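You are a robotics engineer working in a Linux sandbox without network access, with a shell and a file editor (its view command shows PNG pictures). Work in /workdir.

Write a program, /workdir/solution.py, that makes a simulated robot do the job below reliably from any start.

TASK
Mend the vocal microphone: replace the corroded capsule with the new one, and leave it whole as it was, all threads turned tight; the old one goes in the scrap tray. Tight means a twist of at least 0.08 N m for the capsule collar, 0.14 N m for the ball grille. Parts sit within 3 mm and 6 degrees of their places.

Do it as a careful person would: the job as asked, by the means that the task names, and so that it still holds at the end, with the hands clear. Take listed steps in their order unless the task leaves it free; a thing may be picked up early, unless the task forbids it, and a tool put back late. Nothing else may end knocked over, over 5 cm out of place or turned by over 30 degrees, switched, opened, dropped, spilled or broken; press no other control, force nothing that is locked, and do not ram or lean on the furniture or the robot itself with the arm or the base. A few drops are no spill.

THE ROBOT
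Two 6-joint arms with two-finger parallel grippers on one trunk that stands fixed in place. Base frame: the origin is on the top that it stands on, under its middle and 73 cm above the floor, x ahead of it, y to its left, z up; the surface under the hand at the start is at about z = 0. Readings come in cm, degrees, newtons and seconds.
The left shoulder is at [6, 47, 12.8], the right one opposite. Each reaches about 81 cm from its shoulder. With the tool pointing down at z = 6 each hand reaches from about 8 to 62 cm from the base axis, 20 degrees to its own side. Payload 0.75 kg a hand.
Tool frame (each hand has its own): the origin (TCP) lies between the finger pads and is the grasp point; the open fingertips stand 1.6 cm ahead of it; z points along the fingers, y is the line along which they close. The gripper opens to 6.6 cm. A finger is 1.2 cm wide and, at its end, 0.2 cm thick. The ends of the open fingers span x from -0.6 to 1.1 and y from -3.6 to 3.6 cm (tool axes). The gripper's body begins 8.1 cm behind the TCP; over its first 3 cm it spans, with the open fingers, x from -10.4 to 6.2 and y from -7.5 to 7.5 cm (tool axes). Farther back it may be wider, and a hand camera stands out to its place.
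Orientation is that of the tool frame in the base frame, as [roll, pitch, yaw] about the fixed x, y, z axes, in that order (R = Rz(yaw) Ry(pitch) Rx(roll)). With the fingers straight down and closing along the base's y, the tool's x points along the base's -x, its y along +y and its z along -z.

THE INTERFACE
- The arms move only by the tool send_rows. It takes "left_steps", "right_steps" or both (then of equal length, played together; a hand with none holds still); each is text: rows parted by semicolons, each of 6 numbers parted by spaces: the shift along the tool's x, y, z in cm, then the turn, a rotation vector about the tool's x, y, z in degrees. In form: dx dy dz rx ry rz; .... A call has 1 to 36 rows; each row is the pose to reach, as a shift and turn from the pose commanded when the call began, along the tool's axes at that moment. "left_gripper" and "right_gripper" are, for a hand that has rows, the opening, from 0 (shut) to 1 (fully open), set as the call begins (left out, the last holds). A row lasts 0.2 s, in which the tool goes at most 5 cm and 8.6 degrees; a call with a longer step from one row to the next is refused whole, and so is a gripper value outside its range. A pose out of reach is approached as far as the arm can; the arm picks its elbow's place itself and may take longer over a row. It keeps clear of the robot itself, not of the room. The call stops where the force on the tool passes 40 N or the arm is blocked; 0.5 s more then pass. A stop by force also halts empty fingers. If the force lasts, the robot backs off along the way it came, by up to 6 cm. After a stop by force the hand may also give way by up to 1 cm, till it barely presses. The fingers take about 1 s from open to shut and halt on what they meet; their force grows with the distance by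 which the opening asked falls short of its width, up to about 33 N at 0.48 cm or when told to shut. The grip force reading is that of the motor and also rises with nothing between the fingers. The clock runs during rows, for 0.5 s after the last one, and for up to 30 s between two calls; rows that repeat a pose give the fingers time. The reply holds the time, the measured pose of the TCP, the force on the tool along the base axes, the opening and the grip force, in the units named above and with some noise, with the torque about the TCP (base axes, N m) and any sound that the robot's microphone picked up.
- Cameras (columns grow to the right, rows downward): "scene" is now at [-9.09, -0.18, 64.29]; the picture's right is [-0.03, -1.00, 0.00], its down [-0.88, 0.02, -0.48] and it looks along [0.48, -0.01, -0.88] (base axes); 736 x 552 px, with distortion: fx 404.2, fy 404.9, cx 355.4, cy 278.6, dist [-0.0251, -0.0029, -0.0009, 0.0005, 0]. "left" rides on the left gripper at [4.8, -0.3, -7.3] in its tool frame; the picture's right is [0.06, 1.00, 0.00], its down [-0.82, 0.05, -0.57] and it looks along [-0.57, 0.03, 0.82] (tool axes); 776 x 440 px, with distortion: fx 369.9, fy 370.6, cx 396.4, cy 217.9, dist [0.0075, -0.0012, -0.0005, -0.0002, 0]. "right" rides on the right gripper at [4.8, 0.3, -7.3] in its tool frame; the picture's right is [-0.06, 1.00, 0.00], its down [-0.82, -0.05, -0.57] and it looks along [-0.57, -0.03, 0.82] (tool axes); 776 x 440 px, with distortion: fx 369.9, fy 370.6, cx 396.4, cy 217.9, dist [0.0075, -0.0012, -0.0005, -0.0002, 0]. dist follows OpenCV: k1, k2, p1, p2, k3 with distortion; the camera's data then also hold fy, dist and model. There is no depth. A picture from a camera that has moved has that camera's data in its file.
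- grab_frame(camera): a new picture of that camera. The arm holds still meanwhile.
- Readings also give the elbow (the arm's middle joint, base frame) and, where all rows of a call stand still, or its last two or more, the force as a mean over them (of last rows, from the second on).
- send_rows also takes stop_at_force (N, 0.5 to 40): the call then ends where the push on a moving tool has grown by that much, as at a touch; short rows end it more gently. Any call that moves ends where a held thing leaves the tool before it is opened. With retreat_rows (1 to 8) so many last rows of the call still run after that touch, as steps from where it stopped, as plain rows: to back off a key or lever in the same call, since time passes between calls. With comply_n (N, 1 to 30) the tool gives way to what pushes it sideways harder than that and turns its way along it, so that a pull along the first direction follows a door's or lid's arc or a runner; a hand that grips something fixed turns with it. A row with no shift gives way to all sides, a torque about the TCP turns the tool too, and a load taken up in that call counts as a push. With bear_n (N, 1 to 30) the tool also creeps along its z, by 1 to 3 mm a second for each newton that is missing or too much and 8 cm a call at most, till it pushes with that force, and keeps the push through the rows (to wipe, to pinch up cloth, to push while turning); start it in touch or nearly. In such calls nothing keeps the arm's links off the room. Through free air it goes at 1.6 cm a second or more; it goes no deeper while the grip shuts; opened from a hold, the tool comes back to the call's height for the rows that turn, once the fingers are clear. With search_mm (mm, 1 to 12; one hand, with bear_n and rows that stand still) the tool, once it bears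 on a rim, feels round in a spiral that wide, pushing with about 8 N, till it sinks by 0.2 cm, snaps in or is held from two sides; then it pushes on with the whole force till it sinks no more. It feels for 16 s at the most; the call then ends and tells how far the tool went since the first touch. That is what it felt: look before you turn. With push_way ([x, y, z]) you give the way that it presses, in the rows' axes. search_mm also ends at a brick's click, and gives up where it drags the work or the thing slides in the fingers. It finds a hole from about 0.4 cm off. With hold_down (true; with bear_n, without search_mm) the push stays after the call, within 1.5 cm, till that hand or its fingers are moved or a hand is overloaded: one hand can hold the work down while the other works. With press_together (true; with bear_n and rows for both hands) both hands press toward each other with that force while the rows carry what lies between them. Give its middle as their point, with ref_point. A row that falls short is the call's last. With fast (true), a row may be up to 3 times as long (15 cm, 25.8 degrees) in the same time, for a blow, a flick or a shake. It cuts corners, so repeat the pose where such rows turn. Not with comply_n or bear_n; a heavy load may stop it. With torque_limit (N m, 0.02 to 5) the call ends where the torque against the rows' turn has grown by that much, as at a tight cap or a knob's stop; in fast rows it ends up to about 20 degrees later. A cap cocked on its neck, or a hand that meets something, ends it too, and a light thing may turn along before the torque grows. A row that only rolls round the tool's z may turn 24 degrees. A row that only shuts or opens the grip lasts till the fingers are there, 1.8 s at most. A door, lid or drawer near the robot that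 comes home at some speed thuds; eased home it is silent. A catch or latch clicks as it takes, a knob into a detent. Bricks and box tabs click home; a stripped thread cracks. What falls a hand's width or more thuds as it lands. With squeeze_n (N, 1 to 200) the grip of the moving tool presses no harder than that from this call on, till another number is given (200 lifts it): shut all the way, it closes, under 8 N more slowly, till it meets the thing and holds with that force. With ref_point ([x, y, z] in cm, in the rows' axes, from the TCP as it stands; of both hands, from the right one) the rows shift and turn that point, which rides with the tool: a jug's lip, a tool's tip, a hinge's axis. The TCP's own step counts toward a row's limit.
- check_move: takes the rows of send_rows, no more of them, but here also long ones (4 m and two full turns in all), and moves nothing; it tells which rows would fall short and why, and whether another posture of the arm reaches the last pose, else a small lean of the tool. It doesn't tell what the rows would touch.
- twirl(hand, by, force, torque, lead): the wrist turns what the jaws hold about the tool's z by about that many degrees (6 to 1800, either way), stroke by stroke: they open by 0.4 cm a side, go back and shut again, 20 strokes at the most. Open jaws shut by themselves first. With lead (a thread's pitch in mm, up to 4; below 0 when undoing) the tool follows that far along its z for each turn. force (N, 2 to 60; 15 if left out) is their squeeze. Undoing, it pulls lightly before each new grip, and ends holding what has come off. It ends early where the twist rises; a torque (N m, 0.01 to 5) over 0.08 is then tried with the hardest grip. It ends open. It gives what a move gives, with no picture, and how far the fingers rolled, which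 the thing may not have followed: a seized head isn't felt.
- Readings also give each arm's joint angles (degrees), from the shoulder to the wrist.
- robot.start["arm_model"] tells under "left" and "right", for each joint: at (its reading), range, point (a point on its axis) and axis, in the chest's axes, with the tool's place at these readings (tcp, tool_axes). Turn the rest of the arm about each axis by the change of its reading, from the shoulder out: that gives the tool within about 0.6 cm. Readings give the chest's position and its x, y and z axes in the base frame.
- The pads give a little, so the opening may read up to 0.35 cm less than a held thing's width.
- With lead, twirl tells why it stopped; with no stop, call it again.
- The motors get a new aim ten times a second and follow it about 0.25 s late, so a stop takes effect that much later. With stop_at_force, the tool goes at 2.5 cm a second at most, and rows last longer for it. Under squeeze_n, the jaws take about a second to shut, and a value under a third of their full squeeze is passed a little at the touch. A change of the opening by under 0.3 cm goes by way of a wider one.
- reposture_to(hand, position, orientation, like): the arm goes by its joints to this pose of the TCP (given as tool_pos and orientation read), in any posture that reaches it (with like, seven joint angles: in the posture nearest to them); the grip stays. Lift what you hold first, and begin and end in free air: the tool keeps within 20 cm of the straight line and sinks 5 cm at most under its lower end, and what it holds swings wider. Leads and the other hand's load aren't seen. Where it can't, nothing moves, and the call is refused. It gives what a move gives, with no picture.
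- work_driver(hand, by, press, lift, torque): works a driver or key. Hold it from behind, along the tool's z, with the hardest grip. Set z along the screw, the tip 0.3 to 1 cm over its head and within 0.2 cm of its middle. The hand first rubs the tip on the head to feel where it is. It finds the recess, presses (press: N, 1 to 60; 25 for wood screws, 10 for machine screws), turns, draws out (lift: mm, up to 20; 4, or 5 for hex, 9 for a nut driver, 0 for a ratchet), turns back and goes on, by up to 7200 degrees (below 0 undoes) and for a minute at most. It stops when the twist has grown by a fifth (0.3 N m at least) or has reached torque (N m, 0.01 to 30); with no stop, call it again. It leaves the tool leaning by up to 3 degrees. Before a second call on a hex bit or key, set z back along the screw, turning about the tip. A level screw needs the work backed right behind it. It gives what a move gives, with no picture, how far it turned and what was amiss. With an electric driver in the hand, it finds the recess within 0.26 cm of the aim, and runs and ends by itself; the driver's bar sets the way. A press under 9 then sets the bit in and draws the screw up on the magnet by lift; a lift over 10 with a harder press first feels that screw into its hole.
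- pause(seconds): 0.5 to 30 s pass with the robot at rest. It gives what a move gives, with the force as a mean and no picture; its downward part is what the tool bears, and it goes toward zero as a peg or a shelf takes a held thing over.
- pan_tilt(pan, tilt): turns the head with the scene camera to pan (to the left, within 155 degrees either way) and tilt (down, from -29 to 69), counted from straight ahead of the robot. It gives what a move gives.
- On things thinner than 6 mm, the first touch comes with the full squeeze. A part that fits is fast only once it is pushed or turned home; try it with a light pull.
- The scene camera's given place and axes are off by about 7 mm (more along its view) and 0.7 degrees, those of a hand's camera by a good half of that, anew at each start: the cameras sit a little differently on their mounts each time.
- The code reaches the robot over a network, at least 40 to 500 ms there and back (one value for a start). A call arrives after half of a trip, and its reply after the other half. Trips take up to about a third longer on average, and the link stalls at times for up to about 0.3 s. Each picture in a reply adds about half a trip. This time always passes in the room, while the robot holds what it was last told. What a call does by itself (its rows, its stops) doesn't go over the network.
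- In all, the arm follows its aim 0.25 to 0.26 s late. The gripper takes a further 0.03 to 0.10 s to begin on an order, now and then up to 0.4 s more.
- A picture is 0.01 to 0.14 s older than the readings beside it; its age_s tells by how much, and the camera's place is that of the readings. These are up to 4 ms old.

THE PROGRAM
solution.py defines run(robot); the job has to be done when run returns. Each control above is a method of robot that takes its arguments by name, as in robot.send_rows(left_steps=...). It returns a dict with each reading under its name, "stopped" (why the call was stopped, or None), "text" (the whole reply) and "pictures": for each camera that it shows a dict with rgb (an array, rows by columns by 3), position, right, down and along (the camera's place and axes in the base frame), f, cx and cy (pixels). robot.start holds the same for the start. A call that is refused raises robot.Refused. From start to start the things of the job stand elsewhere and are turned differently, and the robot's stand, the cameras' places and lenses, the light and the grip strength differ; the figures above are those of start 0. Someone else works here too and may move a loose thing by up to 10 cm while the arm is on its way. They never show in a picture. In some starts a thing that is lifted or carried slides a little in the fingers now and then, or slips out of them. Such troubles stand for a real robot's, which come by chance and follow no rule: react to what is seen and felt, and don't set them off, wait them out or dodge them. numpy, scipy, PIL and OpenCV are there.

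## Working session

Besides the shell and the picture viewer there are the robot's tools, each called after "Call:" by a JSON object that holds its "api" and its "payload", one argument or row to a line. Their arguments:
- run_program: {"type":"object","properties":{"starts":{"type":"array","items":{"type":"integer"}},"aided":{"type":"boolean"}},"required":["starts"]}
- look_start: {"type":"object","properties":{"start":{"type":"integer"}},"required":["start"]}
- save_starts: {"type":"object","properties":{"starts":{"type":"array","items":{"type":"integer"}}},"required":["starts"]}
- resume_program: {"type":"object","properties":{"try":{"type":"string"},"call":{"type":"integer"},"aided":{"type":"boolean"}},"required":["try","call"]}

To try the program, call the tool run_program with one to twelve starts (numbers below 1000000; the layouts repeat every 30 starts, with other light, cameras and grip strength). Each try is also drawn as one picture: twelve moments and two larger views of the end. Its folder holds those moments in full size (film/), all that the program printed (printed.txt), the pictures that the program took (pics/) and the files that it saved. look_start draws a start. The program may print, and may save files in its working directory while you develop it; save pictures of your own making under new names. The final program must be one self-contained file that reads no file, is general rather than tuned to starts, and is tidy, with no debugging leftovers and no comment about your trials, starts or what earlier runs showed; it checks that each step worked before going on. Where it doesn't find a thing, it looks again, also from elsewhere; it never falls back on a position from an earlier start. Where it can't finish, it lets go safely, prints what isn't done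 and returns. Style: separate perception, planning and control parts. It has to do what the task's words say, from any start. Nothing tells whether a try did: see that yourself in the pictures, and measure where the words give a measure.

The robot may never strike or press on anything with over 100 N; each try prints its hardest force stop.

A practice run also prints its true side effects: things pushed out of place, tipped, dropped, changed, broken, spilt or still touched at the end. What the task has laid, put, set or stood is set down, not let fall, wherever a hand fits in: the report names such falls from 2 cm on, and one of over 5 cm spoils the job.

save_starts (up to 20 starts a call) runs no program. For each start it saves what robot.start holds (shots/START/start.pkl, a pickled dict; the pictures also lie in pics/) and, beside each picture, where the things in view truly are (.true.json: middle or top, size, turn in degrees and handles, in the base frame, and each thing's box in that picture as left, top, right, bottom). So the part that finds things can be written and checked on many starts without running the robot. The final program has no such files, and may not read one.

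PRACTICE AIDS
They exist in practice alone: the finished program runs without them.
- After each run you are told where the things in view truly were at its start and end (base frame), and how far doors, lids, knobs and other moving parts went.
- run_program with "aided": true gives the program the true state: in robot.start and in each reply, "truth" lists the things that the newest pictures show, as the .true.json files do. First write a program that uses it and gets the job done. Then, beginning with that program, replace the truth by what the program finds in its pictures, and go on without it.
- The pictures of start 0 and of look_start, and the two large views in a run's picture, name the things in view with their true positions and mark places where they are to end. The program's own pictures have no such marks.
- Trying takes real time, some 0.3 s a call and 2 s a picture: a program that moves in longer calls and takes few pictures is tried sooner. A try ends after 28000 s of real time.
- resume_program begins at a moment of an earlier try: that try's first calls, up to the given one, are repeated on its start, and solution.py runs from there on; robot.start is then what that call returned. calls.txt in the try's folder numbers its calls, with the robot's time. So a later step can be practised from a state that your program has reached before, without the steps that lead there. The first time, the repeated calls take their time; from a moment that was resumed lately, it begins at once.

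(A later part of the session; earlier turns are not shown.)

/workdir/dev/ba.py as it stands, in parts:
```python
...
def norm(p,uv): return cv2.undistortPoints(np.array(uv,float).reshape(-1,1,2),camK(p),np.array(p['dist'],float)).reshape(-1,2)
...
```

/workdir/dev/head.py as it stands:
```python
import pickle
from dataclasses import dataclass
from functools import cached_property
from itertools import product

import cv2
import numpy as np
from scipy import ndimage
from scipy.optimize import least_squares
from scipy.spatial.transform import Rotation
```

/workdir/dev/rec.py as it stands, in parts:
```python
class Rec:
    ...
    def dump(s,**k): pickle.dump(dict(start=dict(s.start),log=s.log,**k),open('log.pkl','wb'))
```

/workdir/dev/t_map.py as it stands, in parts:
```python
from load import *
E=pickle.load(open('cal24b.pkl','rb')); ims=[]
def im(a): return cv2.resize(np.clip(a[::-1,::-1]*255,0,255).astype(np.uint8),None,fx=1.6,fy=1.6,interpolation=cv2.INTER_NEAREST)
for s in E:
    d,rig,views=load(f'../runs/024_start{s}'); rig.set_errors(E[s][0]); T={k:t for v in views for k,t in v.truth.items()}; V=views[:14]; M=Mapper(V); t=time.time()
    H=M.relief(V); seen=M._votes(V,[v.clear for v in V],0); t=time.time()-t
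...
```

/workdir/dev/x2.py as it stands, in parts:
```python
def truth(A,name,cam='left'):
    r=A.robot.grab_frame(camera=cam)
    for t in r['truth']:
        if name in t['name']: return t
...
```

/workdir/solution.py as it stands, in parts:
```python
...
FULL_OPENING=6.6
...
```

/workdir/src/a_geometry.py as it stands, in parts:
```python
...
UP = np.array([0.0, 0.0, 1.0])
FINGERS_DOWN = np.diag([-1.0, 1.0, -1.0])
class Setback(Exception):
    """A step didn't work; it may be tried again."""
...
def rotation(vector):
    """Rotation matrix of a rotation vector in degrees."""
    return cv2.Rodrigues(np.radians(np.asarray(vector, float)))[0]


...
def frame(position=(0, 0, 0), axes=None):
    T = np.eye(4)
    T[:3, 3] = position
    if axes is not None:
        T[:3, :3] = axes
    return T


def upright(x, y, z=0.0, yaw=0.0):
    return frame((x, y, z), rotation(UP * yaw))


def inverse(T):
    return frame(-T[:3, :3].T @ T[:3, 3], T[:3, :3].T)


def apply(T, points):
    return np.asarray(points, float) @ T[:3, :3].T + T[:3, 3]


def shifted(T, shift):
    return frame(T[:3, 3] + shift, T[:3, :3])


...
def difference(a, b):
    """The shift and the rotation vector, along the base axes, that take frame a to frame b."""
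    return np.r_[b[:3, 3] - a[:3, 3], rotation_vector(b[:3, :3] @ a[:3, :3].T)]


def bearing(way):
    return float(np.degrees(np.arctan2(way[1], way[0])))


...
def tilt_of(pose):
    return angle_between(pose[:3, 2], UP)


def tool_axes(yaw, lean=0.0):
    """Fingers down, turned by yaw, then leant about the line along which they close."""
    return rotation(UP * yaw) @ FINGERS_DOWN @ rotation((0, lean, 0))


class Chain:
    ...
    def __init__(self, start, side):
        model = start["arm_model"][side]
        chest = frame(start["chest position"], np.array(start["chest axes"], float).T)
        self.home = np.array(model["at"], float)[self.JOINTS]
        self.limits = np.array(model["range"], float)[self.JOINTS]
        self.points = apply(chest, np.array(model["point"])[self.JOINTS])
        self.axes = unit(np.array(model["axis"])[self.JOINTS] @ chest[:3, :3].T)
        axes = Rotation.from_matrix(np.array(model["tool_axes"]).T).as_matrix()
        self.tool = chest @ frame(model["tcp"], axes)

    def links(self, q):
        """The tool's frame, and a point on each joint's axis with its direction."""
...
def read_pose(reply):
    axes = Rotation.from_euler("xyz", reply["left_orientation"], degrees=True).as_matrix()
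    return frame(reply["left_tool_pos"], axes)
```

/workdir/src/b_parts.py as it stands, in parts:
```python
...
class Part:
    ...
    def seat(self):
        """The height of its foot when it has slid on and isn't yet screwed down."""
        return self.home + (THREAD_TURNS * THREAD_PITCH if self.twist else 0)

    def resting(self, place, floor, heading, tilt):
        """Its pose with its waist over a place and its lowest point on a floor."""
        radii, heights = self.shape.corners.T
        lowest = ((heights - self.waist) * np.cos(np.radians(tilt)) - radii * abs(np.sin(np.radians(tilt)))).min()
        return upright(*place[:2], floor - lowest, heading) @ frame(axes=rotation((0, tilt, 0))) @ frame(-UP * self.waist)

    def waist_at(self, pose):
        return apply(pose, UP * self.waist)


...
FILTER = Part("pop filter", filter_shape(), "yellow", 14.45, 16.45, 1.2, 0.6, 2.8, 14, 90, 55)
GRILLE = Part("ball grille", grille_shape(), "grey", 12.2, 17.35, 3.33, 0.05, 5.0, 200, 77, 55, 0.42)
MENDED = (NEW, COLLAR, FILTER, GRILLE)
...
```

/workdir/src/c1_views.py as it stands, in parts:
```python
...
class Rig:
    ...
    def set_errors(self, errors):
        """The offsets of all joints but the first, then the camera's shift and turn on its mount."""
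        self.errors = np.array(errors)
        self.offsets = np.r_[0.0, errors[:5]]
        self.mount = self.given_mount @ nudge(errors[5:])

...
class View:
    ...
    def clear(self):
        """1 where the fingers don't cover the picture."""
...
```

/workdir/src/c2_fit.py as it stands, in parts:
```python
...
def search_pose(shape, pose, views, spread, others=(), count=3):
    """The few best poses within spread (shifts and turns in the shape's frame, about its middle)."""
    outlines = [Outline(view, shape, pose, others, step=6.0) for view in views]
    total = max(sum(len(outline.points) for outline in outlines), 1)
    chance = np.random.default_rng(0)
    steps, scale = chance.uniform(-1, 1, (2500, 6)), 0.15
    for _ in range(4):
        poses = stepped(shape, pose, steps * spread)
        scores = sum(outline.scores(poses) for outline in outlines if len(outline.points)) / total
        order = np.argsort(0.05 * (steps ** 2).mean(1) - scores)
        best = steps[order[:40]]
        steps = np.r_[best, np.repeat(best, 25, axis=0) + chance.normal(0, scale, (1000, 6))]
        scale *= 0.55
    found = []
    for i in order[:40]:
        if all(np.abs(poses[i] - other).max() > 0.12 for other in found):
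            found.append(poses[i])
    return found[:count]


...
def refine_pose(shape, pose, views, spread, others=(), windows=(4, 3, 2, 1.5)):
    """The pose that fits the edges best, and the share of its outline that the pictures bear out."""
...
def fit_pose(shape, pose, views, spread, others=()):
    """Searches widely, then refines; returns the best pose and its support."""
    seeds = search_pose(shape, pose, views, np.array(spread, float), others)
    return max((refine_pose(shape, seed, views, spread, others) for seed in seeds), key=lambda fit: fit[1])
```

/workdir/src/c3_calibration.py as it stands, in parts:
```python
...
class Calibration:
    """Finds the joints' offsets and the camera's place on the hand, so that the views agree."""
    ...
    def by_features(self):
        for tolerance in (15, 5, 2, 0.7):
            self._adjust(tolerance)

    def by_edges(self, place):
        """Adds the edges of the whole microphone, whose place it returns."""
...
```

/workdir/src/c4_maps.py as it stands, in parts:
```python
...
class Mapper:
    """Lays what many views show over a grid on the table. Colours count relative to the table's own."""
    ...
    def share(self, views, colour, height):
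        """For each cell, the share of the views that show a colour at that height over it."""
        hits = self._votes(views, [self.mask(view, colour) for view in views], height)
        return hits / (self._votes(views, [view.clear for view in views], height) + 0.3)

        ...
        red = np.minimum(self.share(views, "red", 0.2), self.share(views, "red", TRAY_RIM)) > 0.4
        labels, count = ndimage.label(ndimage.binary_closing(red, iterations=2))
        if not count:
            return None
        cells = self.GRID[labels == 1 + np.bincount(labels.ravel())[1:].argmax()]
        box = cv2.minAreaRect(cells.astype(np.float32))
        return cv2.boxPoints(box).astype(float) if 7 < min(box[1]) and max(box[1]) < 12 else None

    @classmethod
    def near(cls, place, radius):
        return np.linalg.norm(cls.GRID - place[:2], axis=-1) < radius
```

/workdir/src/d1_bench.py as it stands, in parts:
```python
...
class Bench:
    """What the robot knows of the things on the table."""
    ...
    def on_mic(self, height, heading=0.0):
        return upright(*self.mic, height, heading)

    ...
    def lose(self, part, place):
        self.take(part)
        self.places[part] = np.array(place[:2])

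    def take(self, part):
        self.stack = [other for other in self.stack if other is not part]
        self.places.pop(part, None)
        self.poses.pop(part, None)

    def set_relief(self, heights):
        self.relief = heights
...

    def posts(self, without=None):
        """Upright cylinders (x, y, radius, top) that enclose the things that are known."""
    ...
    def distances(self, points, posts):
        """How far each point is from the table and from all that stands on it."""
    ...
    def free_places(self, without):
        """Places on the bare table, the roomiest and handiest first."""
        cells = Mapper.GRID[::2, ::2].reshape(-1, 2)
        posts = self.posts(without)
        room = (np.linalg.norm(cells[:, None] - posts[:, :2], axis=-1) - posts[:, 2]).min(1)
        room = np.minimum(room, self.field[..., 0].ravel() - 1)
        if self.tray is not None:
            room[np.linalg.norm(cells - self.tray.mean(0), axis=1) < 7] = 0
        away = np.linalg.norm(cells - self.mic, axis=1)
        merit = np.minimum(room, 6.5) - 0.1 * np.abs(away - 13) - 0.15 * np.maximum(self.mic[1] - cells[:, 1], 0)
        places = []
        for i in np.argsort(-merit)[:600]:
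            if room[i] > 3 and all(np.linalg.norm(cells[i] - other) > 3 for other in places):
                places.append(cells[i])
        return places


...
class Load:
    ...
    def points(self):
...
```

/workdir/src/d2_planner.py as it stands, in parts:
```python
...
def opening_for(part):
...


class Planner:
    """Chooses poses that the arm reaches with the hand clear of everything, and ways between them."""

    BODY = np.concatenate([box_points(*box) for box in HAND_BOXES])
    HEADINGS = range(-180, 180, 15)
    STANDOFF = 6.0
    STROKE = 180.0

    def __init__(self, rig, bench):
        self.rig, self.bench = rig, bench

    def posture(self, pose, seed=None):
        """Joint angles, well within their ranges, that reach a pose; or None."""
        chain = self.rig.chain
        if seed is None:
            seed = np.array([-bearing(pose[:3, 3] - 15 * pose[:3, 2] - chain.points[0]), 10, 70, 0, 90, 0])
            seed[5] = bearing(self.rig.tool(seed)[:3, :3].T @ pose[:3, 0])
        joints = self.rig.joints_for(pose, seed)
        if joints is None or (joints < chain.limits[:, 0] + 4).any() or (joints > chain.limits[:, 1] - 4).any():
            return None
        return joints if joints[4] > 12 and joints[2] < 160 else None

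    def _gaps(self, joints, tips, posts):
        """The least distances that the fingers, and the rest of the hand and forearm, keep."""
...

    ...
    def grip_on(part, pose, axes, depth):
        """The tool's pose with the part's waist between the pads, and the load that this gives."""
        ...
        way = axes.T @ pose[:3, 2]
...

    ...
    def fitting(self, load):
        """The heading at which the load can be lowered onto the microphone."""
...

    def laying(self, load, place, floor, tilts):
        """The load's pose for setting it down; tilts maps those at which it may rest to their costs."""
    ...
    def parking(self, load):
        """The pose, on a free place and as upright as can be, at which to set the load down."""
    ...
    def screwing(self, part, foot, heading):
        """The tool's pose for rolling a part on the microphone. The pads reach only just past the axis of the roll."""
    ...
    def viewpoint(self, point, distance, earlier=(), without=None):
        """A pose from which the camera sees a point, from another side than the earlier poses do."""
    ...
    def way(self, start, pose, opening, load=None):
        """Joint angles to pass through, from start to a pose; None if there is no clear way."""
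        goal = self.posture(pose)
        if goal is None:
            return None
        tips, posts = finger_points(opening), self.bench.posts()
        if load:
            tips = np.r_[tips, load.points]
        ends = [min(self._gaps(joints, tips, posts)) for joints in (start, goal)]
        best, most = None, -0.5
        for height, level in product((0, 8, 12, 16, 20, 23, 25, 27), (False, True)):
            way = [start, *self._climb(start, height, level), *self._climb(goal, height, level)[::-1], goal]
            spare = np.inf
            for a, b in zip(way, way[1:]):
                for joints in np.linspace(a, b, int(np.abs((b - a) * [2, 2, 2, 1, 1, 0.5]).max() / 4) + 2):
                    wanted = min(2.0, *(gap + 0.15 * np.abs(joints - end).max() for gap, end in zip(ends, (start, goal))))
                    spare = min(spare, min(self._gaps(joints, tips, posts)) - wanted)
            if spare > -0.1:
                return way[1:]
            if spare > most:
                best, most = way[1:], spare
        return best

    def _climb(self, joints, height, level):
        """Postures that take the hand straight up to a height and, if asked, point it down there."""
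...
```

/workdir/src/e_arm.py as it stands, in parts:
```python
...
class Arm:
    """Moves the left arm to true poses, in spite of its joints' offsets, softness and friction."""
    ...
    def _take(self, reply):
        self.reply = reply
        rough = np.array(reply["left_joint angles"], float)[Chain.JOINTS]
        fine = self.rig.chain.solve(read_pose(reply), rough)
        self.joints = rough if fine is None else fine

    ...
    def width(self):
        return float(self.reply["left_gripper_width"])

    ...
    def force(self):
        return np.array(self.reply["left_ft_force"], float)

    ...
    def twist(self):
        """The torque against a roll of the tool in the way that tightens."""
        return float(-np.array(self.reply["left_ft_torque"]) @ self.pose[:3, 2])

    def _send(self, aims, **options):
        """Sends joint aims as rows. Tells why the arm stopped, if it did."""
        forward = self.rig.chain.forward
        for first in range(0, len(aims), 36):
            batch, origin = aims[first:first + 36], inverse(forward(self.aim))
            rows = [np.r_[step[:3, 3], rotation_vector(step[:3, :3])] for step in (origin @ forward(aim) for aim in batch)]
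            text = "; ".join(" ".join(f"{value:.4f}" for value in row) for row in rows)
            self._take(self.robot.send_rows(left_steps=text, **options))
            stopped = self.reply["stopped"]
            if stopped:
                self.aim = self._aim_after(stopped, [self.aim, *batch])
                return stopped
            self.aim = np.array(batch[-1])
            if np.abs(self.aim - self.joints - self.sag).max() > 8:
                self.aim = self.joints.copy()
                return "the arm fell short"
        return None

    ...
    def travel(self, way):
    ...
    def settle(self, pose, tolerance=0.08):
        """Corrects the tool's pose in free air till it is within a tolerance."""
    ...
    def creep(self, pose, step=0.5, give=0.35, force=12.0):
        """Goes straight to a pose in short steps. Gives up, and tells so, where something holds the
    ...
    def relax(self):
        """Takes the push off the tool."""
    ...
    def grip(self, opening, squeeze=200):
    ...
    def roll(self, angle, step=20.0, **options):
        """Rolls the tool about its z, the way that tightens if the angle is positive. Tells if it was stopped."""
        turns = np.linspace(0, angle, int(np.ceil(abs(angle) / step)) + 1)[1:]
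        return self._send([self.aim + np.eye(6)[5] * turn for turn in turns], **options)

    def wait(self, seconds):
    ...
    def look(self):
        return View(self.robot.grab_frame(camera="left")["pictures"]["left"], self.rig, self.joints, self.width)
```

```bash
cd /workdir && python3 - <<'EOF'
def sub(f,a,b):
    s=open(f).read(); assert a in s,(f,a); open(f,'w').write(s.replace(a,b))
sub('src/a_geometry.py','''        self.tool = chest @ frame(model["tcp"], axes)
''','''        self.tool = chest @ frame(model["tcp"], axes)
        self.roll = np.eye(6)[5] * np.sign(self.axes[5] @ self.tool[:3, 2])
''')
sub('src/d2_planner.py','seed[5] = bearing(','seed += chain.roll * bearing(')
sub('src/e_arm.py','np.eye(6)[5] * turn','self.rig.chain.roll * turn')
EOF
cat > src/c5_finding.py <<'EOF'
# ======================================================================
# Perception: finding the parts
# ======================================================================

# The share of its outline that the pictures must bear out for a thing to count as seen.
SEEN = 0.33


def find_microphone(mapper, views):
    """Where the whole microphone stands, or None."""
    fits = [fit_pose(GRILLE.shape, upright(*spot, GRILLE.home), views, (4, 4, 0.8, 0, 0, 0))
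            for spot, _ in mapper.spots(views, "slate", 3.5, 1.5)]
    pose, support = max(fits, key=lambda fit: fit[1], default=(None, 0))
    return pose[:2, 3] if support > SEEN - 0.08 else None


def find_resting(part, place, views, others):
    """The pose and support of a part that rests near a place in any way, on the table or on something low."""
    guesses = [(part.resting(place, 1.0, 0, tilt), (1.6, 1.6, 1.7, 0, 0, 0)) for tilt in (0, 180)]
    guesses += [(part.resting(place, 0.3, heading, part.lying), (0.7, 1.4, 1.4, 16, 10, 0)) for heading in range(0, 360, 30)]
    seeds = [(seed, spread) for pose, spread in guesses for seed in search_pose(part.shape, pose, views, spread, others, 2)]
    rough = sorted((refine_pose(part.shape, seed, views, spread, others, (4, 2))[::-1] + (spread,) for seed, spread in seeds),
                   key=lambda fit: -fit[0])
    return max((refine_pose(part.shape, pose, views, spread, others) for _, pose, spread in rough[:4]), key=lambda fit: fit[1])


def find_again(part, pose, views, others):
    """The pose and support of a part that should still be about where it was."""
    spread = (0.1, 0.9, 0.9, 8, 2, 0) if abs(pose[2, 2]) < 0.8 else (0.9, 0.9, 0.06, 0, 0, 0)
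    return fit_pose(part.shape, pose, views, spread, others)


def find_on_microphone(part, pose, views, others, rise=0.6):
    """The pose and support of a part that should be on the microphone's axis."""
    return fit_pose(part.shape, pose, views, (0.06, 0.06, rise, 3, 3, 0), others)


def find_held(load, view):
    """The pose in the tool's frame, and the support, of a part in the fingers."""
    pose, support = fit_pose(load.part.shape, view.tool @ load.hold, [view], (0.7, 0.2, 0.5, 2, 12, 0))
    return inverse(view.tool) @ pose, support
EOF
sed -i 's/    outlines = \[Outline(view, shape, pose, others, step=6.0) for view in views\]/    outlines = [Outline(view, shape, pose, others, step=6.0) for view in views]/; s/seeds = search_pose(shape, pose, views, np.array(spread, float), others)/seeds = search_pose(shape, pose, views, spread, others)/' src/c2_fit.py
cat > src/f_job.py <<'EOF'
# ======================================================================
# Control: the job
# ======================================================================

class Hand:
    """The arm's moves and looks, with a record of what it holds and of what it has seen."""

    # Poses (TCP, heading, lean) that together show the table in front of the robot from all sides.
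    SWEEP = (((21, 30, 26), 0, 20), ((12, 22, 25), 10, 25), ((16, 15, 24), 70, 10), ((14, 8, 24), 0, 15),
             ((20, 2, 24), -35, 0), ((20, 1, 24), -90, 0), ((18, 16, 25), -75, 18), ((26, 8, 24), -140, 0),
             ((26, 19, 24), -185, 10), ((22, 30, 24), -110, 15), ((17, 28, 24), -45, -15))

    def __init__(self, robot):
        self.rig, self.bench = Rig(robot.start), Bench()
        self.arm, self.planner = Arm(robot, self.rig), Planner(self.rig, self.bench)
        self.mapper = self.load = None

    def go(self, pose):
        way = None if pose is None else self.planner.way(self.arm.joints, pose, self.arm.width, self.load)
        if way is None:
            raise Setback("there is no clear way")
        self.arm.travel(way)

    def sweep(self, turn=0.0):
        views = []
        for position, heading, lean in self.SWEEP:
            pose = frame(position, tool_axes(heading + turn, lean))
            joints = self.planner.posture(pose)
            way = [joints] if self.bench.mic is None else self.planner.way(self.arm.joints, pose, self.arm.width, self.load)
            if joints is not None and way is not None:
                self.arm.travel(way)
                views.append(self.arm.look())
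        return views

    def look_at(self, point, distance, count, without=None):
        """Views of a point from different sides."""
        views = []
        for _ in range(count):
            self.go(self.planner.viewpoint(np.array(point), distance, [view.tool for view in views], without))
            views.append(self.arm.look())
        return views

    def survey(self):
        """Calibrates the arm and its camera, and finds the things on the table."""
        bench, calibration = self.bench, Calibration(self.rig)
        for turn in (0, 15, -15):
            for view in self.sweep(turn):
                calibration.add(view)
            calibration.by_features()
            self.mapper = Mapper(calibration.views)
            bench.mic = find_microphone(self.mapper, calibration.views)
            if bench.mic is not None:
                break
        else:
            raise Setback("the microphone wasn't found")
        for heading in (-170, -100, -10, 80):
            pose = bench.on_mic(22.5, heading) @ frame(axes=FINGERS_DOWN)
            way = self.planner.way(self.arm.joints, pose, FULL_OPENING)
            if way is not None:
                self.arm.travel(way)
                calibration.add(self.arm.look())
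        bench.mic = calibration.by_edges(bench.mic)
        self.chart(calibration.views)

    def chart(self, views):
        bench, mapper = self.bench, self.mapper
        bench.tray = mapper.tray(views)
        known = mapper.near(bench.mic, 8)
        if bench.tray is not None:
            known |= mapper.near(bench.tray.mean(0), 9)
        relief = mapper.relief(views) * ~known
        open_table = ndimage.maximum_filter(relief, 7) < 9
        for spot, _ in mapper.spots(views, NEW.colour, 1.0, 2.0, ndimage.minimum_filter(relief, 3) < 9, 1):
            bench.places[NEW] = spot
            known |= mapper.near(spot, 2)
            relief *= ~mapper.near(spot, 3)
        for spot, merit in mapper.spots(views, "hole", 0.5, STAND[1], open_table & ~known, 1):
            bench.stand = spot if merit > 0.2 else None
        bench.set_relief(relief)

    def on_microphone(self, without=None):
        """The shapes and poses of the handle and of what is on it."""
        return [(HANDLE, self.bench.on_mic(0))] + [(part.shape, self.bench.on_mic(part.home))
                                                   for part in self.bench.stack if part is not without]

    def spots(self, part, views, within=True):
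        """Likely places of a loose part."""
        allowed = (ndimage.minimum_filter(self.bench.relief, 5) < 9) & ~self.mapper.near(self.bench.mic, 2) & within
        for other, pose in self.bench.poses.items():
            if other is not part:
                allowed &= ~self.mapper.near(other.waist_at(pose), other.shape.radius + 0.5)
        return [spot for spot, _ in self.mapper.spots(views, part.colour, part.shape.radius, 0.55 * part.shape.height, allowed)]

    def inspect(self, part, place):
        """Looks closely at a place; tells the part's pose if it rests there or near by."""
        for _ in range(2):
            self.bench.places[part] = place
            views = self.look_at((*place, 1.5), 19, 2, part)
            spots = self.spots(part, views, self.mapper.near(place, 9))
            for spot in spots[:2]:
                if np.linalg.norm(spot - place) < 4:
                    pose, support = find_resting(part, spot, views, self.on_microphone())
                    if support > SEEN:
                        return pose
            if not spots or np.linalg.norm(spots[0] - place) < 4:
                break
            place = spots[0]
        return None

    def find(self, part):
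        """Finds a loose part: where it was last, else around there, else anywhere on the table."""
        last = self.bench.places.get(part)
        searches = [self.sweep, lambda: self.sweep(15)]
        if last is not None:
            searches = [None, lambda: self.look_at((*last, 1.5), 28, 3, part)] + searches
        for search in searches:
            for spot in self.spots(part, search()) if search else [last]:
                try:
                    pose = self.inspect(part, spot)
                except Setback:
                    continue
                if pose is not None:
                    self.bench.put(part, pose)
                    return
        self.bench.take(part)
        raise Setback(f"the {part.name} wasn't found")

    def find_tray(self):
        bench = self.bench
        searches = [self.sweep, lambda: self.sweep(15)]
        if bench.tray is not None:
            last = bench.tray.mean(0)
            searches.insert(0, lambda: self.look_at((*last, 1.0), 26, 2))
        for search in searches:
            views = search()
            tray = self.mapper.tray(views)
            if tray is not None:
                bench.tray = tray
                return views
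        raise Setback("the scrap tray wasn't found")

    def check_load(self):
        """Sees how the part lies in the fingers."""
        part = self.load.part
        if self.arm.width < part.width - 0.7:
            raise Setback(f"the {part.name} isn't in the fingers")
        hold, support = find_held(self.load, self.arm.look())
        if support > SEEN:
            self.load.hold = hold
        return support > SEEN

    def pick(self, part, pose):
        """Takes up a part from the table or from the microphone."""
        arm, bench, planner = self.arm, self.bench, self.planner
        grasp = planner.grasp(part, pose)
        if grasp is None:
            raise Setback(f"the {part.name} can't be reached")
        tool, load = planner.grip_on(part, pose, *grasp)
        self.go(tool @ frame(-UP * planner.STANDOFF))
        if part not in bench.stack:
            pose, support = find_again(part, pose, [arm.look()], self.on_microphone())
            if support < SEEN:
                bench.lose(part, bench.places[part])
                raise Setback(f"the {part.name} isn't where it was")
            bench.put(part, pose)
            tool, load = planner.grip_on(part, pose, *grasp)
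        self.reach(part, tool)
        self.lift(load)

    def reach(self, part, tool):
        """Brings the open fingers around a part."""
        self.arm.grip(opening_for(part))
        self.arm.settle(tool @ frame(-UP * (self.planner.STANDOFF - 1)), 0.2)
        if not self.arm.creep(tool, 0.7, 0.45):
            self.bench.poses.pop(part, None)
            raise Setback(f"the fingers met something beside the {part.name}")
        self.arm.settle(tool)

    def close_on(self, part):
        self.arm.grip(0, part.squeeze)
        if not -0.4 < self.arm.width - part.width < 0.4:
            self.bench.poses.pop(part, None)
            raise Setback(f"the fingers didn't close on the {part.name}")

    def lift(self, load):
        """Shuts the fingers on a part and lifts it clear."""
        arm, part = self.arm, load.part
        self.close_on(part)
        start = arm.pose
        foot = (start @ load.hold)[:3, 3]
        rise = part.entry + 2 - foot[2] if np.linalg.norm(foot[:2] - self.bench.mic) < 1.5 and foot[2] > 10 else 4.0
        if part in self.bench.stack and not arm.creep(shifted(start, UP * 1.2), 0.4, 0.7, 18):
            arm.relax()
            return
        self.load = load
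        self.bench.take(part)
        arm.creep(shifted(start, UP * rise), 0.5, 0.9, 18)
        self.check_load()

    def release(self, part):
        self.arm.relax()
        self.load = None
        self.arm.grip(opening_for(part))

    def withdraw(self):
        """Draws the open fingers straight back, and opens them wide."""
        self.arm.creep(self.arm.pose @ frame(-UP * self.planner.STANDOFF), 1.0, 1.5, 25)
        self.arm.grip(FULL_OPENING)

    def set_down(self, pose):
        """Lowers the load to a pose and lets it go there."""
        arm, load = self.arm, self.load
        self.go(shifted(pose @ inverse(load.hold), UP * 5))
        self.check_load()
        tool = pose @ inverse(load.hold)
        arm.settle(shifted(tool, UP * 4), 0.2)
        arm.creep(shifted(tool, UP * 1.0), 0.7, 0.45)
        if arm.pose[2, 3] < tool[2, 3] + 1.3:
            arm.creep(shifted(tool, -UP * 0.6), 0.3, 0.25, 8)
        if arm.pose[2, 3] > tool[2, 3] + 0.6:
            arm.creep(shifted(tool, UP * 5), 0.7, 1.0)
            self.bench.stand = load.part.waist_at(pose)[:2]
            raise Setback(f"something is in the way of the {load.part.name}")
        self.release(load.part)
        self.bench.put(load.part, pose)
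        self.withdraw()

    def slide_on(self, miss):
        """Lowers the load onto the microphone, aiming off by miss. Tells if it went down to its seat."""
        arm, load, part = self.arm, self.load, self.load.part
        heading = self.planner.fitting(load)

        def tool_at(height):
            return shifted(self.bench.on_mic(height, heading) @ inverse(load.hold), [*miss, 0])

        self.go(tool_at(part.entry + 2))
        if not self.check_load():
            raise Setback(f"the {part.name} isn't seen in the fingers")
        arm.settle(tool_at(part.entry + 1.2), 0.15)
        arm.creep(tool_at(part.entry + 0.25), 0.4)
        arm.settle(tool_at(part.entry + 0.25), 0.05)
        arm.creep(tool_at(part.seat - 0.9), 0.3, 0.55)
        if (arm.pose @ load.hold)[2, 3] < part.seat + 0.2:
            return True
        arm.relax()
        arm.creep(tool_at(part.entry + 2), 0.5, 0.9, 18)
        return False

    def begin_stroke(self, part, foot, heading):
        tool = self.planner.screwing(part, foot, heading)
        self.arm.grip(min(part.width + 1.2, FULL_OPENING))
        goal = self.planner.posture(tool)
        stopped = self.arm.roll((goal - self.arm.joints) @ self.rig.chain.roll + 1e-3)
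        if stopped:
            raise Setback(stopped)
        self.arm.settle(tool)
        self.close_on(part)

    def unscrew(self, part):
        """Turns a part till its thread lets go, and lifts it off."""
        arm, planner = self.arm, self.planner
        heading = planner.stroke(part)
        if heading is None:
            raise Setback(f"the hand has no room to turn the {part.name}")
        tool = planner.screwing(part, part.home, heading - planner.STROKE)
        self.go(shifted(tool, UP * planner.STANDOFF))
        self.reach(part, tool)
        needed = THREAD_TURNS * 360 / planner.STROKE
        for stroke in range(int(3 * needed)):
            self.begin_stroke(part, part.home + (part.seat - part.home) * min(stroke / needed, 1), heading - planner.STROKE)
            stopped = arm.roll(-planner.STROKE)
            if stopped:
                raise Setback(stopped)
            if stroke >= needed:
                arm.grip(min(part.width + 1.2, FULL_OPENING))
                tool, load = planner.grip_on(part, self.bench.on_mic(part.seat), tool_axes(heading), part.depth)
                arm.settle(tool)
                self.lift(load)
                if self.load:
                    return
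        raise Setback(f"the {part.name} doesn't come off")

    def tighten(self, part):
        """Turns a part, with the open fingers around it, till its thread has met the shoulder."""
        arm, planner = self.arm, self.planner
        heading, needed, rising = planner.stroke(part), THREAD_TURNS * 360 / planner.STROKE, False
        for stroke in range(int(2.5 * needed)):
            self.begin_stroke(part, part.seat - (part.seat - part.home) * min(stroke / needed, 1), heading)
            start, slack = arm.aim, 0
            while (left := planner.STROKE - (arm.aim - start) @ self.rig.chain.roll) > 2:
                if not rising:
                    rising, slack = bool(arm.roll(left, 8, torque_limit=0.08)), 0
                    continue
                arm.roll(2.5)
                if arm.twist > part.twist:
                    arm.grip(opening_for(part))
                    return
                slack = slack + 1 if arm.twist < 0.08 else 0
                rising = slack < 5
        raise Setback(f"the thread of the {part.name} doesn't take")


class Job:
    """Takes the microphone apart, scraps the old capsule and builds it up with the new one."""

    PATIENCE = 25

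    def __init__(self, robot):
        self.hand = Hand(robot)
        self.bench, self.arm, self.planner = self.hand.bench, self.hand.arm, self.hand.planner
        self.scrapped, self.unsecured, self.misses = False, None, 0

    def run(self):
        self.hand.survey()
        for _ in range(self.PATIENCE):
            try:
                while not self.step():
                    pass
                return
            except Setback as setback:
                print("Setback:", setback)
                self.recover()
        raise Setback("too many setbacks")

    def step(self):
        """Does the next thing that is due. Tells if the job is done."""
        hand, stack = self.hand, self.bench.stack
        if hand.load:
            self.deliver(hand.load)
        elif OLD in stack:
            self.take_off(stack[-1])
        elif not self.scrapped:
            self.fetch(OLD)
        elif self.unsecured:
            self.secure(self.unsecured)
        elif len(stack) < len(MENDED):
            self.fetch(MENDED[len(stack)])
        else:
            return self.check_scrap()
        return False

    def take_off(self, part):
        if part is OLD:
            self.hand.find_tray()
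        if part.twist:
            self.hand.unscrew(part)
        else:
            self.hand.pick(part, self.bench.on_mic(part.home))
        if not self.hand.load:
            raise Setback(f"the {part.name} is stuck")

    def fetch(self, part):
        if part not in self.bench.poses:
            self.hand.find(part)
        self.hand.pick(part, self.bench.poses[part])

    def deliver(self, load):
        stack, part = self.bench.stack, load.part
        due = self.scrapped and OLD not in stack and part is MENDED[len(stack)]
        if part is OLD:
            self.scrap(load)
        elif due and load.slant < part.slant and self.planner.fitting(load) is not None:
            self.fit(part)
        else:
            self.park(load)

    def park(self, load):
        pose = self.planner.parking(load)
        if pose is None:
            raise Setback(f"there is no place for the {load.part.name}")
        self.hand.set_down(pose)

    def scrap(self, load):
        tilts = {tilt: 0.2 * abs(tilt) for tilt in range(-180, 180, 10)}
        pose = self.planner.laying(load, self.bench.tray.mean(0), TRAY_FLOOR, tilts)
        if pose is None:
            raise Setback("the scrap tray can't be reached")
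        self.hand.set_down(pose)
        self.bench.lose(OLD, self.bench.places[OLD])
        self.check_scrap()

    def check_scrap(self):
        """Sees whether the corroded capsule is in the tray."""
        views = self.hand.find_tray()
        self.scrapped = self.hand.mapper.holds(views, self.bench.tray)
        if not self.scrapped:
            raise Setback("the corroded capsule isn't in the tray")
        return True

    def fit(self, part):
        turn = np.radians(137.5 * self.misses)
        miss = np.array([np.cos(turn), np.sin(turn)]) * (0.1 if self.misses > 1 else 0)
        if not self.hand.slide_on(miss):
            self.misses += 1
            raise Setback(f"the {part.name} didn't slide on")
        self.misses = 0
        self.hand.release(part)
        self.hand.withdraw()
        self.bench.stack.append(part)
        self.unsecured = part

    def secure(self, part):
        """Sees that a part which was put on sits right, and screws it down if it has a thread."""
        hand, planner = self.hand, self.planner
        self.check_seat(part, part.seat)
        if part.twist:
            tool = planner.screwing(part, part.seat, planner.stroke(part))
            hand.go(shifted(tool, UP * planner.STANDOFF))
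            hand.reach(part, tool)
            hand.tighten(part)
            hand.withdraw()
            self.check_seat(part, part.home)
        self.unsecured = None

    def check_seat(self, part, height):
        hand = self.hand
        views = hand.look_at((*self.bench.mic, part.home + part.waist), 14, 2, part)
        pose, support = find_on_microphone(part, self.bench.on_mic(height), views, hand.on_microphone(part))
        if support < SEEN or pose[2, 3] > height + 0.2 or tilt_of(pose) > 5:
            raise Setback(f"the {part.name} doesn't sit right")

    def recover(self):
        """Gets the hand clear after a setback, and notes what it has lost."""
        hand, arm = self.hand, self.arm
        arm.wait(1.5)
        if hand.load and arm.width < hand.load.part.width - 0.7:
            self.bench.lose(hand.load.part, arm.pose[:2, 3])
            hand.load = None
        if not hand.load:
            arm.grip(min(arm.width + 1.5, FULL_OPENING))
            if self.bench.distances(arm.pose[None, :3, 3], self.bench.posts())[0] < 4:
                hand.withdraw()
            arm.grip(FULL_OPENING)


def run(robot):
    job = Job(robot)
    try:
        job.run()
    except Setback as setback:
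        print("Not done:", setback)
EOF
python3 - <<'EOF'
def sub(f,a,b):
    s=open(f).read(); assert a in s,(f,a); open(f,'w').write(s.replace(a,b))
sub('/workdir/src/c4_maps.py','''    @classmethod
    def near(''','''    def holds(self, views, tray):
        """Whether something the size of a capsule lies in the tray."""
        inner = tray.mean(0) + 0.75 * (tray - tray.mean(0))
        inside = np.zeros(self.GRID.shape[:2], np.uint8)
        cv2.fillConvexPoly(inside, np.round((inner - self.GRID[0, 0]) / self.CELL).astype(np.int32)[:, ::-1], 1)
        return ((self.share(views, "red", TRAY_FLOOR + 1) < 0.3) * inside).sum() * self.CELL ** 2 > 1.0

    @classmethod
    def near(''')
EOF
cat > dev/tail.py <<'EOF'

# ---------------------------------------------------------------- dev instrumentation
import time as _time, traceback as _tb
np.set_printoptions(precision=2,suppress=True,linewidth=220)
_S=dict(log=[],views=[],fits=[],depth=0,truth={})
class _Rec:
    def __init__(s,robot): s._r=robot; s.start=robot.start; s.Refused=robot.Refused; s.n=0
    def __getattr__(s,n):
        def f(**k):
            r=getattr(s._r,n)(**k); s.n+=1
            if n=='grab_frame': _S['pic']=r['pictures'].get('left'); _S['truth']={t['name']:t for t in r.get('truth',[])}
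            elif 'left_tool_pos' in r:
                A=_S['job'].arm; _S['log'].append((s.n,n,{a:b for a,b in k.items() if a!='left_steps'},r['left_tool_pos'],r['left_orientation'],r['left_joint angles'],r['left_ft_force'],r['left_ft_torque'],r['left_gripper_width'],r['stopped'],r['t'],A.aim.copy()))
                if r['stopped']: _p('STOP',r['stopped'][:230])
                extra=[l for l in r['text'].split('\n') if any(w in l for w in ('sound','thud','click','crack','heard'))]
                if extra: _p('SOUND',extra)
            return r
        return f
def _p(*a): print(f"{_S['rec'].n:4d}"+' '*_S['depth'],*a)
def _fmt(a):
    if isinstance(a,Part): return a.name.split()[-1] if a not in (OLD,NEW) else a.name.split()[0]
    if isinstance(a,Load): return _fmt(a.part)+'@'+_fmt(a.hold)
    if isinstance(a,np.ndarray) and a.shape==(4,4): return f'{a[:3,3]}z{a[:3,2]}'
    if isinstance(a,(tuple,list)) and len(a)<5 and not any(isinstance(x,(View,Lathe,tuple)) for x in a): return '('+' '.join(_fmt(x) for x in a)+')'
    if isinstance(a,(float,np.floating)): return f'{a:.2f}'
    if isinstance(a,(np.ndarray,int,bool,np.bool_,str,type(None))): return str(a).replace('\n','')
    return '.'
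def _trace(cls,*names):
    for n in names:
        def w(s,*a,_f=getattr(cls,n),_n=n,**k):
            _p(_n,*map(_fmt,a)); _S['depth']+=1
            try: return _f(s,*a,**k)
            finally: _S['depth']-=1
        setattr(cls,n,w)
def _result(cls,*names):
    for n in names:
        def w(s,*a,_f=getattr(cls,n),_n=n,**k):
            t=_time.process_time(); r=_f(s,*a,**k); _p(_n,'->',_fmt(r),'%.1fs'%(_time.process_time()-t)); return r
        setattr(cls,n,w)
_trace(Job,*[n for n in 'take_off fetch park scrap fit secure recover check_scrap'.split() if hasattr(Job,n)])
_trace(Hand,*[n for n in 'find inspect pick set_down slide_on unscrew tighten sweep'.split() if hasattr(Hand,n)])
_result(Planner,'stroke','fitting','parking'); _result(Mapper,'holds')
def _look(s,_f=Arm.look):
    v=_f(s); v.number=len(_S['views']); p=_S['pic']; v.truth=_S['truth']
    _S['views'].append(dict(pic={**p,'rgb':None},call=_S['rec'].n,joints=s.joints,width=s.width,truth=_S['truth'])); return v
Arm.look=_look
def _true(name,views):
    t=next((v.truth[name] for v in views[::-1] if name in v.truth),None); m=_S.get('mic_true')
    if t is None or m is None or 'centre' not in t: return None
    o=np.array([6,47.]); a=bearing(_S['job'].bench.mic-o)-bearing(m-o)
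    return (np.r_[o+rotation(UP*a)[:2,:2]@(np.array(t['centre'][:2])-o),t['centre'][2]],t.get('tilt'))
def _fit(n):
    f=globals()[n]
    def w(*a,**k):
        t=_time.process_time(); pose,sup=f(*a,**k); part=a[0].part if isinstance(a[0],Load) else a[0]; views=[a[1]] if n=='find_held' else a[2]
        world=views[0].tool@pose if n=='find_held' else pose; tr=_true(part.name,views)
        _S['fits'].append(dict(kind=n,part=part.name,views=[v.number for v in views],pose=world,support=sup,true=tr,stack=[p.name for p in _S['job'].bench.stack],call=_S['rec'].n))
        _p(n,_fmt(part),_fmt(pose),'sup %.2f'%sup,'' if tr is None else f'err{apply(world,UP*part.shape.height/2)-tr[0]} tilt {tilt_of(world):.0f}/{tr[1]}','%.1fs'%(_time.process_time()-t)); return pose,sup
    globals()[n]=w
for _n in ('find_resting','find_again','find_on_microphone','find_held'): _fit(_n)
def _chart(s,views,_f=Hand.chart):
    _f(s,views); b=s.bench; t=next((v.truth['ball grille'] for v in views if 'ball grille' in v.truth),None)
    if t: _S['mic_true']=np.array(t['centre'][:2])
    _p('mic',b.mic,'errors',s.rig.errors,'tray',None if b.tray is None else b.tray.mean(0),'stand',b.stand,'new',b.places.get(NEW))
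Hand.chart=_chart
def _creep(s,pose,*a,_f=Arm.creep,**k):
    n=_S['rec'].n; z=s.pose[2,3]; r=_f(s,pose,*a,**k); e=difference(pose,s.pose)
    if VERBOSE or not r: _p(' creep',f'{z:.2f}->{pose[2,3]:.2f}',r,'err',e[:3],'F',s.force,'n',_S['rec'].n-n)
    return r
Arm.creep=_creep
def _settle(s,pose,*a,_f=Arm.settle,**k):
    n=_S['rec'].n; _f(s,pose,*a,**k); n=_S['rec'].n-n
    if n>5 or VERBOSE>1: _p(' settle',difference(pose,s.pose),'n',n)
Arm.settle=_settle
def _roll(s,angle,*a,_f=Arm.roll,**k):
    q=s.joints; r=_f(s,angle,*a,**k)
    if 0<angle<3: _S.setdefault('tw',[]).append(round(s.twist,2))
    elif k and VERBOSE: _p(' roll %.0f did %.0f twist %.2f w %.2f'%(angle,(s.joints-q)@s.rig.chain.roll,s.twist,s.width),s.pose[:3,3])
    return r
Arm.roll=_roll
def _tight(s,*a,_f=Hand.tighten):
    try: return _f(s,*a)
    finally: _p(' twists',_S.pop('tw',None))
Hand.tighten=_tight
VERBOSE=1
_run=run
def _init(s,robot,_f=Job.__init__): _S['job']=s; _f(s,robot)
Job.__init__=_init
def run(robot):
    _S['rec']=_Rec(robot); t=_time.time()
    try: _run(_S['rec'])
    except Exception: print(_tb.format_exc())
    J=_S['job']; _p('END real %.0fs cpu %.0fs'%(_time.time()-t,_time.process_time()),[_fmt(p) for p in J.bench.stack],J.scrapped)
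    st={k:v for k,v in robot.start.items() if k!='pictures'}; st['pictures']={'left':{**robot.start['pictures']['left'],'rgb':None}}
    pickle.dump(dict(start=st,log=_S['log'],views=_S['views'],fits=_S['fits'],errors=J.hand.rig.errors,mic=J.bench.mic,relief=J.bench.relief,tray=J.bench.tray,wood=J.hand.mapper and J.hand.mapper.wood),open('log.pkl','wb'))
EOF
cat > build.sh <<'EOF'
#!/bin/bash
# dev build: sources + instrumentation (+ extra files)
cd /workdir; { cat dev/head.py; for f in src/*.py; do cat $f; echo; echo; done; cat dev/tail.py "$@"; } > solution.py; python3 -m py_compile solution.py && python3 -m pyflakes solution.py 2>/dev/null | head
EOF
chmod +x build.sh; ./build.sh
cd dev && cat > t_plan.py <<'EOF'
from load import *
E=pickle.load(open('cal24b.pkl','rb'))
class Fake: pass
for s in E:
    d,rig,views=load(f'../runs/024_start{s}'); R=Fake(); R.start=d['start']; H=Hand(R); H.rig.set_errors(E[s][0]); rig.set_errors(E[s][0]); V=views[:14]; H.mapper=Mapper(V); b=H.bench; P=H.planner
    t=time.time(); m=find_microphone(H.mapper,V[:11]); b.mic=E[s][1]; H.chart(V); print(s,m,b.mic,'tray',b.tray.mean(0),np.linalg.norm(np.diff(b.tray,axis=0),axis=1)[:2],'stand',b.stand,b.places[NEW],'%.1f'%(time.time()-t),H.mapper.holds(V,b.tray))
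    t=time.time(); pose,sup=find_resting(NEW,b.places[NEW],views[15:] if s!=21 else views[:14],H.on_microphone()); print('  new',pose[:3,3],pose[:3,2],sup,'%.1f'%(time.time()-t)); b.put(NEW,pose)
    t=time.time(); out=[]
    for part in (GRILLE,FILTER,COLLAR,OLD):
        st=P.stroke(part) if part.twist else None; g=P.grasp(part,b.on_mic(part.home)); tool,L=P.grip_on(part,b.on_mic(part.home),*g); b.take(part)
        pk=P.parking(L) if part is not OLD else P.laying(L,b.tray.mean(0),.4,{t:.2*abs(t) for t in range(-180,180,10)})
        w=P.way(P.posture(b.on_mic(part.entry+2,bearing(tool[:3,1])-90)@inverse(L.hold)),shifted(pk@inverse(L.hold),UP*5),part.width,L); b.put(part,pk)
        print('  ',part.name,st,'slant %.0f'%L.slant,b.places[part],'tilt %.0f'%tilt_of(pk),w and [H.rig.tool(q)[:3,3].round() for q in w])
    g=P.grasp(NEW,pose); tool,L=P.grip_on(NEW,pose,*g); print('   new slant',L.slant,g[1],P.fitting(L),'%.1f'%(time.time()-t))
EOF
OMP_NUM_THREADS=1 python3 t_plan.py 2>&1 | sed 's/array//g'
```

```text
0 [20.25 -0.01] [20.24  0.  ] tray [ 19.38 -13.83] [9.55 8.74] stand [17.5 13. ] [20.5 18.5] 6.1 False
  new [20.66 18.66 -0.02] [0. 0. 1.] 0.6728415193957927 5.0
   ball grille 15 slant 0 [27. 11.] tilt 0 [([27., 11., 23.]), ([27., 11., 18.]), ([27., 11., 13.]), ([27., 11.,  8.])]
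   pop filter None slant 0 [9. 7.] tilt 0 None
   capsule collar 15 slant 0 [32.  3.] tilt 0 [([32.,  3., 20.]), ([32.,  3., 15.]), ([32.,  3., 10.]), ([32.,  3.,  7.])]
   corroded capsule None slant 0 [ 19.38 -13.83] tilt 20 [([20., -0., 20.]), ([ 19., -14.,  15.]), ([ 19., -14.,  10.]), ([ 19., -14.,   9.])]
   new slant 0.0 0.6 -75 4.4
1 [15.86  5.39] [15.85  5.39] tray [18.23 -9.93] [9.49 9.01] stand [12.5 18.5] [15. 26.] 4.0 False
  new [15.09 26.4  -0.04] [0. 0. 1.] 0.7131859087755202 6.1
   ball grille 45 slant 0 [23. 16.] tilt 0 [([23., 16., 23.]), ([23., 16., 18.]), ([23., 16., 13.]), ([23., 16.,  8.])]
   pop filter None slant 0 [ 5. 12.] tilt 0 [([ 5., 12., 20.]), ([ 5., 12., 15.]), ([ 5., 12., 10.]), ([ 5., 12.,  7.])]
   capsule collar 45 slant 0 [ 1. 19.] tilt 0 None
   corroded capsule None slant 0 [18.23 -9.93] tilt 0 [([16.,  5., 20.]), ([ 18., -10.,   9.])]
   new slant 0.0 0.6 -75 3.8
3 [19.95  0.67] [19.95  0.68] tray [ 22.66 -12.36] [9.59 8.93] stand [16.5 13.5] [26.   2.5] 5.6 False
  new [26.45  2.27 -0.12] [0. 0. 1.] 0.6818908637216261 4.1
   ball grille 15 slant 0 [26. 12.] tilt 0 [([26., 12., 23.]), ([26., 12., 18.]), ([26., 12., 13.]), ([26., 12.,  8.])]
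   pop filter None slant 0 [ 6. 12.] tilt 0 None
   capsule collar 15 slant 0 [23. 21.] tilt 0 [([23., 21., 16.]), ([23., 21., 11.]), ([23., 21.,  7.])]
   corroded capsule None slant 0 [ 22.66 -12.36] tilt 10 [([20.,  0., 20.]), ([ 23., -13.,   9.])]
   new slant 11.999999999999988 0.6 -75 5.8
17 [19.38 10.52] [19.38 10.52] tray [18.25 -5.  ] [8.5 9. ] stand [ 9.  20.5] [ 9. 12.] 5.3 False
  new [ 8.76 14.54  0.81] [-0.11 -0.99 -0.07] 0.6180973912476666 2.7
   ball grille 15 slant 0 [23. 23.] tilt 0 [([23., 23., 23.]), ([23., 23., 18.]), ([23., 23., 13.]), ([23., 23.,  8.])]
   pop filter None slant 0 [31. 16.] tilt 0 [([31., 16., 20.]), ([31., 16., 15.]), ([31., 16., 10.]), ([31., 16.,  7.])]
   capsule collar 15 slant 0 [32.  8.] tilt 0 [([32.,  8., 20.]), ([32.,  8., 15.]), ([32.,  8., 10.]), ([32.,  8.,  7.])]
   corroded capsule None slant 0 [18.25 -5.  ] tilt 0 [([18., -5., 16.]), ([18., -5., 11.]), ([18., -5.,  9.])]
   new slant 88.11165961383924 1.2 -60 3.1
21 [19.99 10.08] [19.99 10.08] tray [13.48 -3.28] [9.7  8.76] stand [ -3.5 -37.5] [19.5  5.5] 3.5 False
  new [19.99  5.59  0.85] [0. 0. 1.] 0.5837008399363451 10.9
   ball grille 15 slant 0 [ 9. 17.] tilt 0 [([ 9., 17., 23.]), ([ 9., 17., 18.]), ([ 9., 17., 13.]), ([ 9., 17.,  8.])]
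   pop filter None slant 0 [21. 23.] tilt 0 [([21., 23., 20.]), ([21., 23., 15.]), ([21., 23., 10.]), ([21., 23.,  7.])]
   capsule collar 15 slant 0 [13. 26.] tilt 0 [([13., 26., 16.]), ([13., 26., 11.]), ([13., 26.,  7.])]
   corroded capsule None slant 0 [13.48 -3.28] tilt 0 [([14., -4., 16.]), ([14., -4., 11.]), ([14., -4.,  9.])]
   new slant 11.999999999999988 0.6 -75 4.8
22 [18.99 -0.52] [18.98 -0.51] tray [ 22.5  -17.59] [9.77 8.95] stand [16.  12.5] [23.  8.] 5.3 False
  new [24.24  4.96  1.1 ] [-0.32  0.94 -0.08] 0.5994526834206207 4.3
   ball grille 15 slant 0 [32.  0.] tilt 0 [([19., -1., 25.]), ([32., -0., 20.]), ([32., -0., 15.]), ([32., -0., 10.]), ([32., -0.,  8.])]
   pop filter None slant 0 [ 6. 11.] tilt 0 None
   capsule collar 15 slant 0 [31. 13.] tilt 0 [([31., 13., 20.]), ([31., 13., 15.]), ([31., 13., 10.]), ([31., 13.,  7.])]
   corroded capsule None slant 0 [ 22.5  -17.59] tilt 30 [([19., -1., 20.]), ([ 23., -18.,  15.]), ([ 23., -18.,  10.]), ([ 23., -18.,   9.])]
   new slant 64.4898950399992 1.2 0 4.9
```

```bash
cd /workdir && cat > dev/ed.py <<'EOF'
def sub(f,a,b):
    f='/workdir/src/'+f if '/' not in f else f
    s=open(f).read(); assert s.count(a)==1,(f,s.count(a),a); open(f,'w').write(s.replace(a,b))
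EOF
cd dev && python3 - <<'EOF'
from ed import sub
sub('c4_maps.py','height) + 0.3)','height) + 1.0)')
sub('d1_bench.py','''        room = np.minimum(room, self.field[..., 0].ravel() - 1)
''','''        room = np.minimum(room, self.field[..., 0].ravel() - 1)
        room = np.minimum(room, np.linalg.norm(cells - self.POLE[:2], axis=1) - 12)
''')
sub('d2_planner.py','''        for height, level in product((0, 8, 12, 16, 20, 23, 25, 27), (False, True)):
            way = [start, *self._climb(start, height, level), *self._climb(goal, height, level)[::-1], goal]
            spare = np.inf
            for a, b in zip(way, way[1:]):
                for joints in np.linspace(a, b, int(np.abs((b - a) * [2, 2, 2, 1, 1, 0.5]).max() / 4) + 2):
                    wanted = min(2.0, *(gap + 0.15 * np.abs(joints - end).max() for gap, end in zip(ends, (start, goal))))
                    spare = min(spare, min(self._gaps(joints, tips, posts)) - wanted)
            if spare > -0.1:
                return way[1:]
            if spare > most:
                best, most = way[1:], spare
        return best
''','''        for way in self._ways(start, goal):
            spare = np.inf
            for joints in (q for a, b in zip(way, way[1:])
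                           for q in np.linspace(a, b, int(np.abs((b - a) * [2, 2, 2, 1, 1, 0.5]).max() / 4) + 2)):
                wanted = min(2.0, *(gap + 0.05 * np.abs(joints - end).max() for gap, end in zip(ends, (start, goal))))
                spare = min(spare, min(self._gaps(joints, tips, posts)) - wanted)
                if spare < most:
                    break
            if spare > -0.1:
                return way[1:]
            if spare > most:
                best, most = way[1:], spare
        return best

    def _ways(self, start, goal):
        """Ways up, over and down, the plainest first; the last go round by the shoulder's side."""
        for detour, height, level in product((None, 0.0, 1.0, 0.5), (0, 8, 12, 16, 20, 23, 25, 27), (False, True)):
            up, down = ([end, *self._climb(end, height, level)] for end in (start, goal))
            if detour is None:
                yield up + down[::-1]
            elif height > 16:
                middle = self.posture(frame(((self.rig.chain.points[0, :2] + 2 * self.bench.mic) / 3).tolist() + [height],
                                            tool_axes(-60)))
                if middle is not None:
                    turned = [np.r_[middle[:5], end[5]] for end in (start, goal)]
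                    yield up + turned + down[::-1]
''')
sub('d2_planner.py','''product((None, 0.0, 1.0, 0.5), (0, 8''','''product((False, True), (0, 8''')
sub('d2_planner.py','''            if detour is None:
                yield up + down[::-1]
            elif height > 16:
                middle = self.posture(frame(((self.rig.chain.points[0, :2] + 2 * self.bench.mic) / 3).tolist() + [height],
                                            tool_axes(-60)))
                if middle is not None:
                    turned = [np.r_[middle[:5], end[5]] for end in (start, goal)]
                    yield up + turned + down[::-1]
''','''            if not detour:
                yield up + down[::-1]
            elif (middle := self.posture(frame((*self.OPEN_AIR, max(height, 12)), FINGERS_DOWN))) is not None:
                yield up + [np.r_[middle[:5], end[5]] for end in (start, goal)] + down[::-1]
''')
sub('d2_planner.py',"the last go round by the shoulder's side","the last turn the wrist in open air")
sub('d2_planner.py',"    STROKE = 180.0\n","    STROKE = 180.0\n    OPEN_AIR = (18.0, 22.0)\n")
sub('f_job.py','open_table & ~known, 1)','open_table & ~known & mapper.near(bench.mic, 28), 1)')
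EOF
OMP_NUM_THREADS=1 python3 t_plan.py 2>&1 | sed 's/array//g' | grep -E "stand|None$"; cd ..; ./build.sh
```

```text
0 [20.25 -0.01] [20.24  0.  ] tray [ 19.4 -13.8] [9.48 8.77] stand [17.5 13. ] [20.5 18.5] 4.7 False
1 [15.86  5.39] [15.85  5.39] tray [18.15 -9.95] [9.49 8.85] stand [12.5 18.5] [15. 26.] 4.6 False
3 [19.95  0.67] [19.95  0.68] tray [ 22.64 -12.41] [9.52 8.86] stand [16.5 13.5] [26.   2.5] 4.9 False
17 [19.38 10.52] [19.38 10.52] tray [18.25 -5.  ] [8.5 9. ] stand [ 9.  20.5] [ 9. 12.] 4.3 False
21 [19.99 10.08] [19.99 10.08] tray [13.44 -3.28] [9.59 8.72] stand [17. 23.] [19.5  5.5] 2.8 False
22 [18.99 -0.52] [18.98 -0.51] tray [ 22.53 -17.58] [9.77 8.78] stand [16.  12.5] [23.  8.] 5.2 False
```

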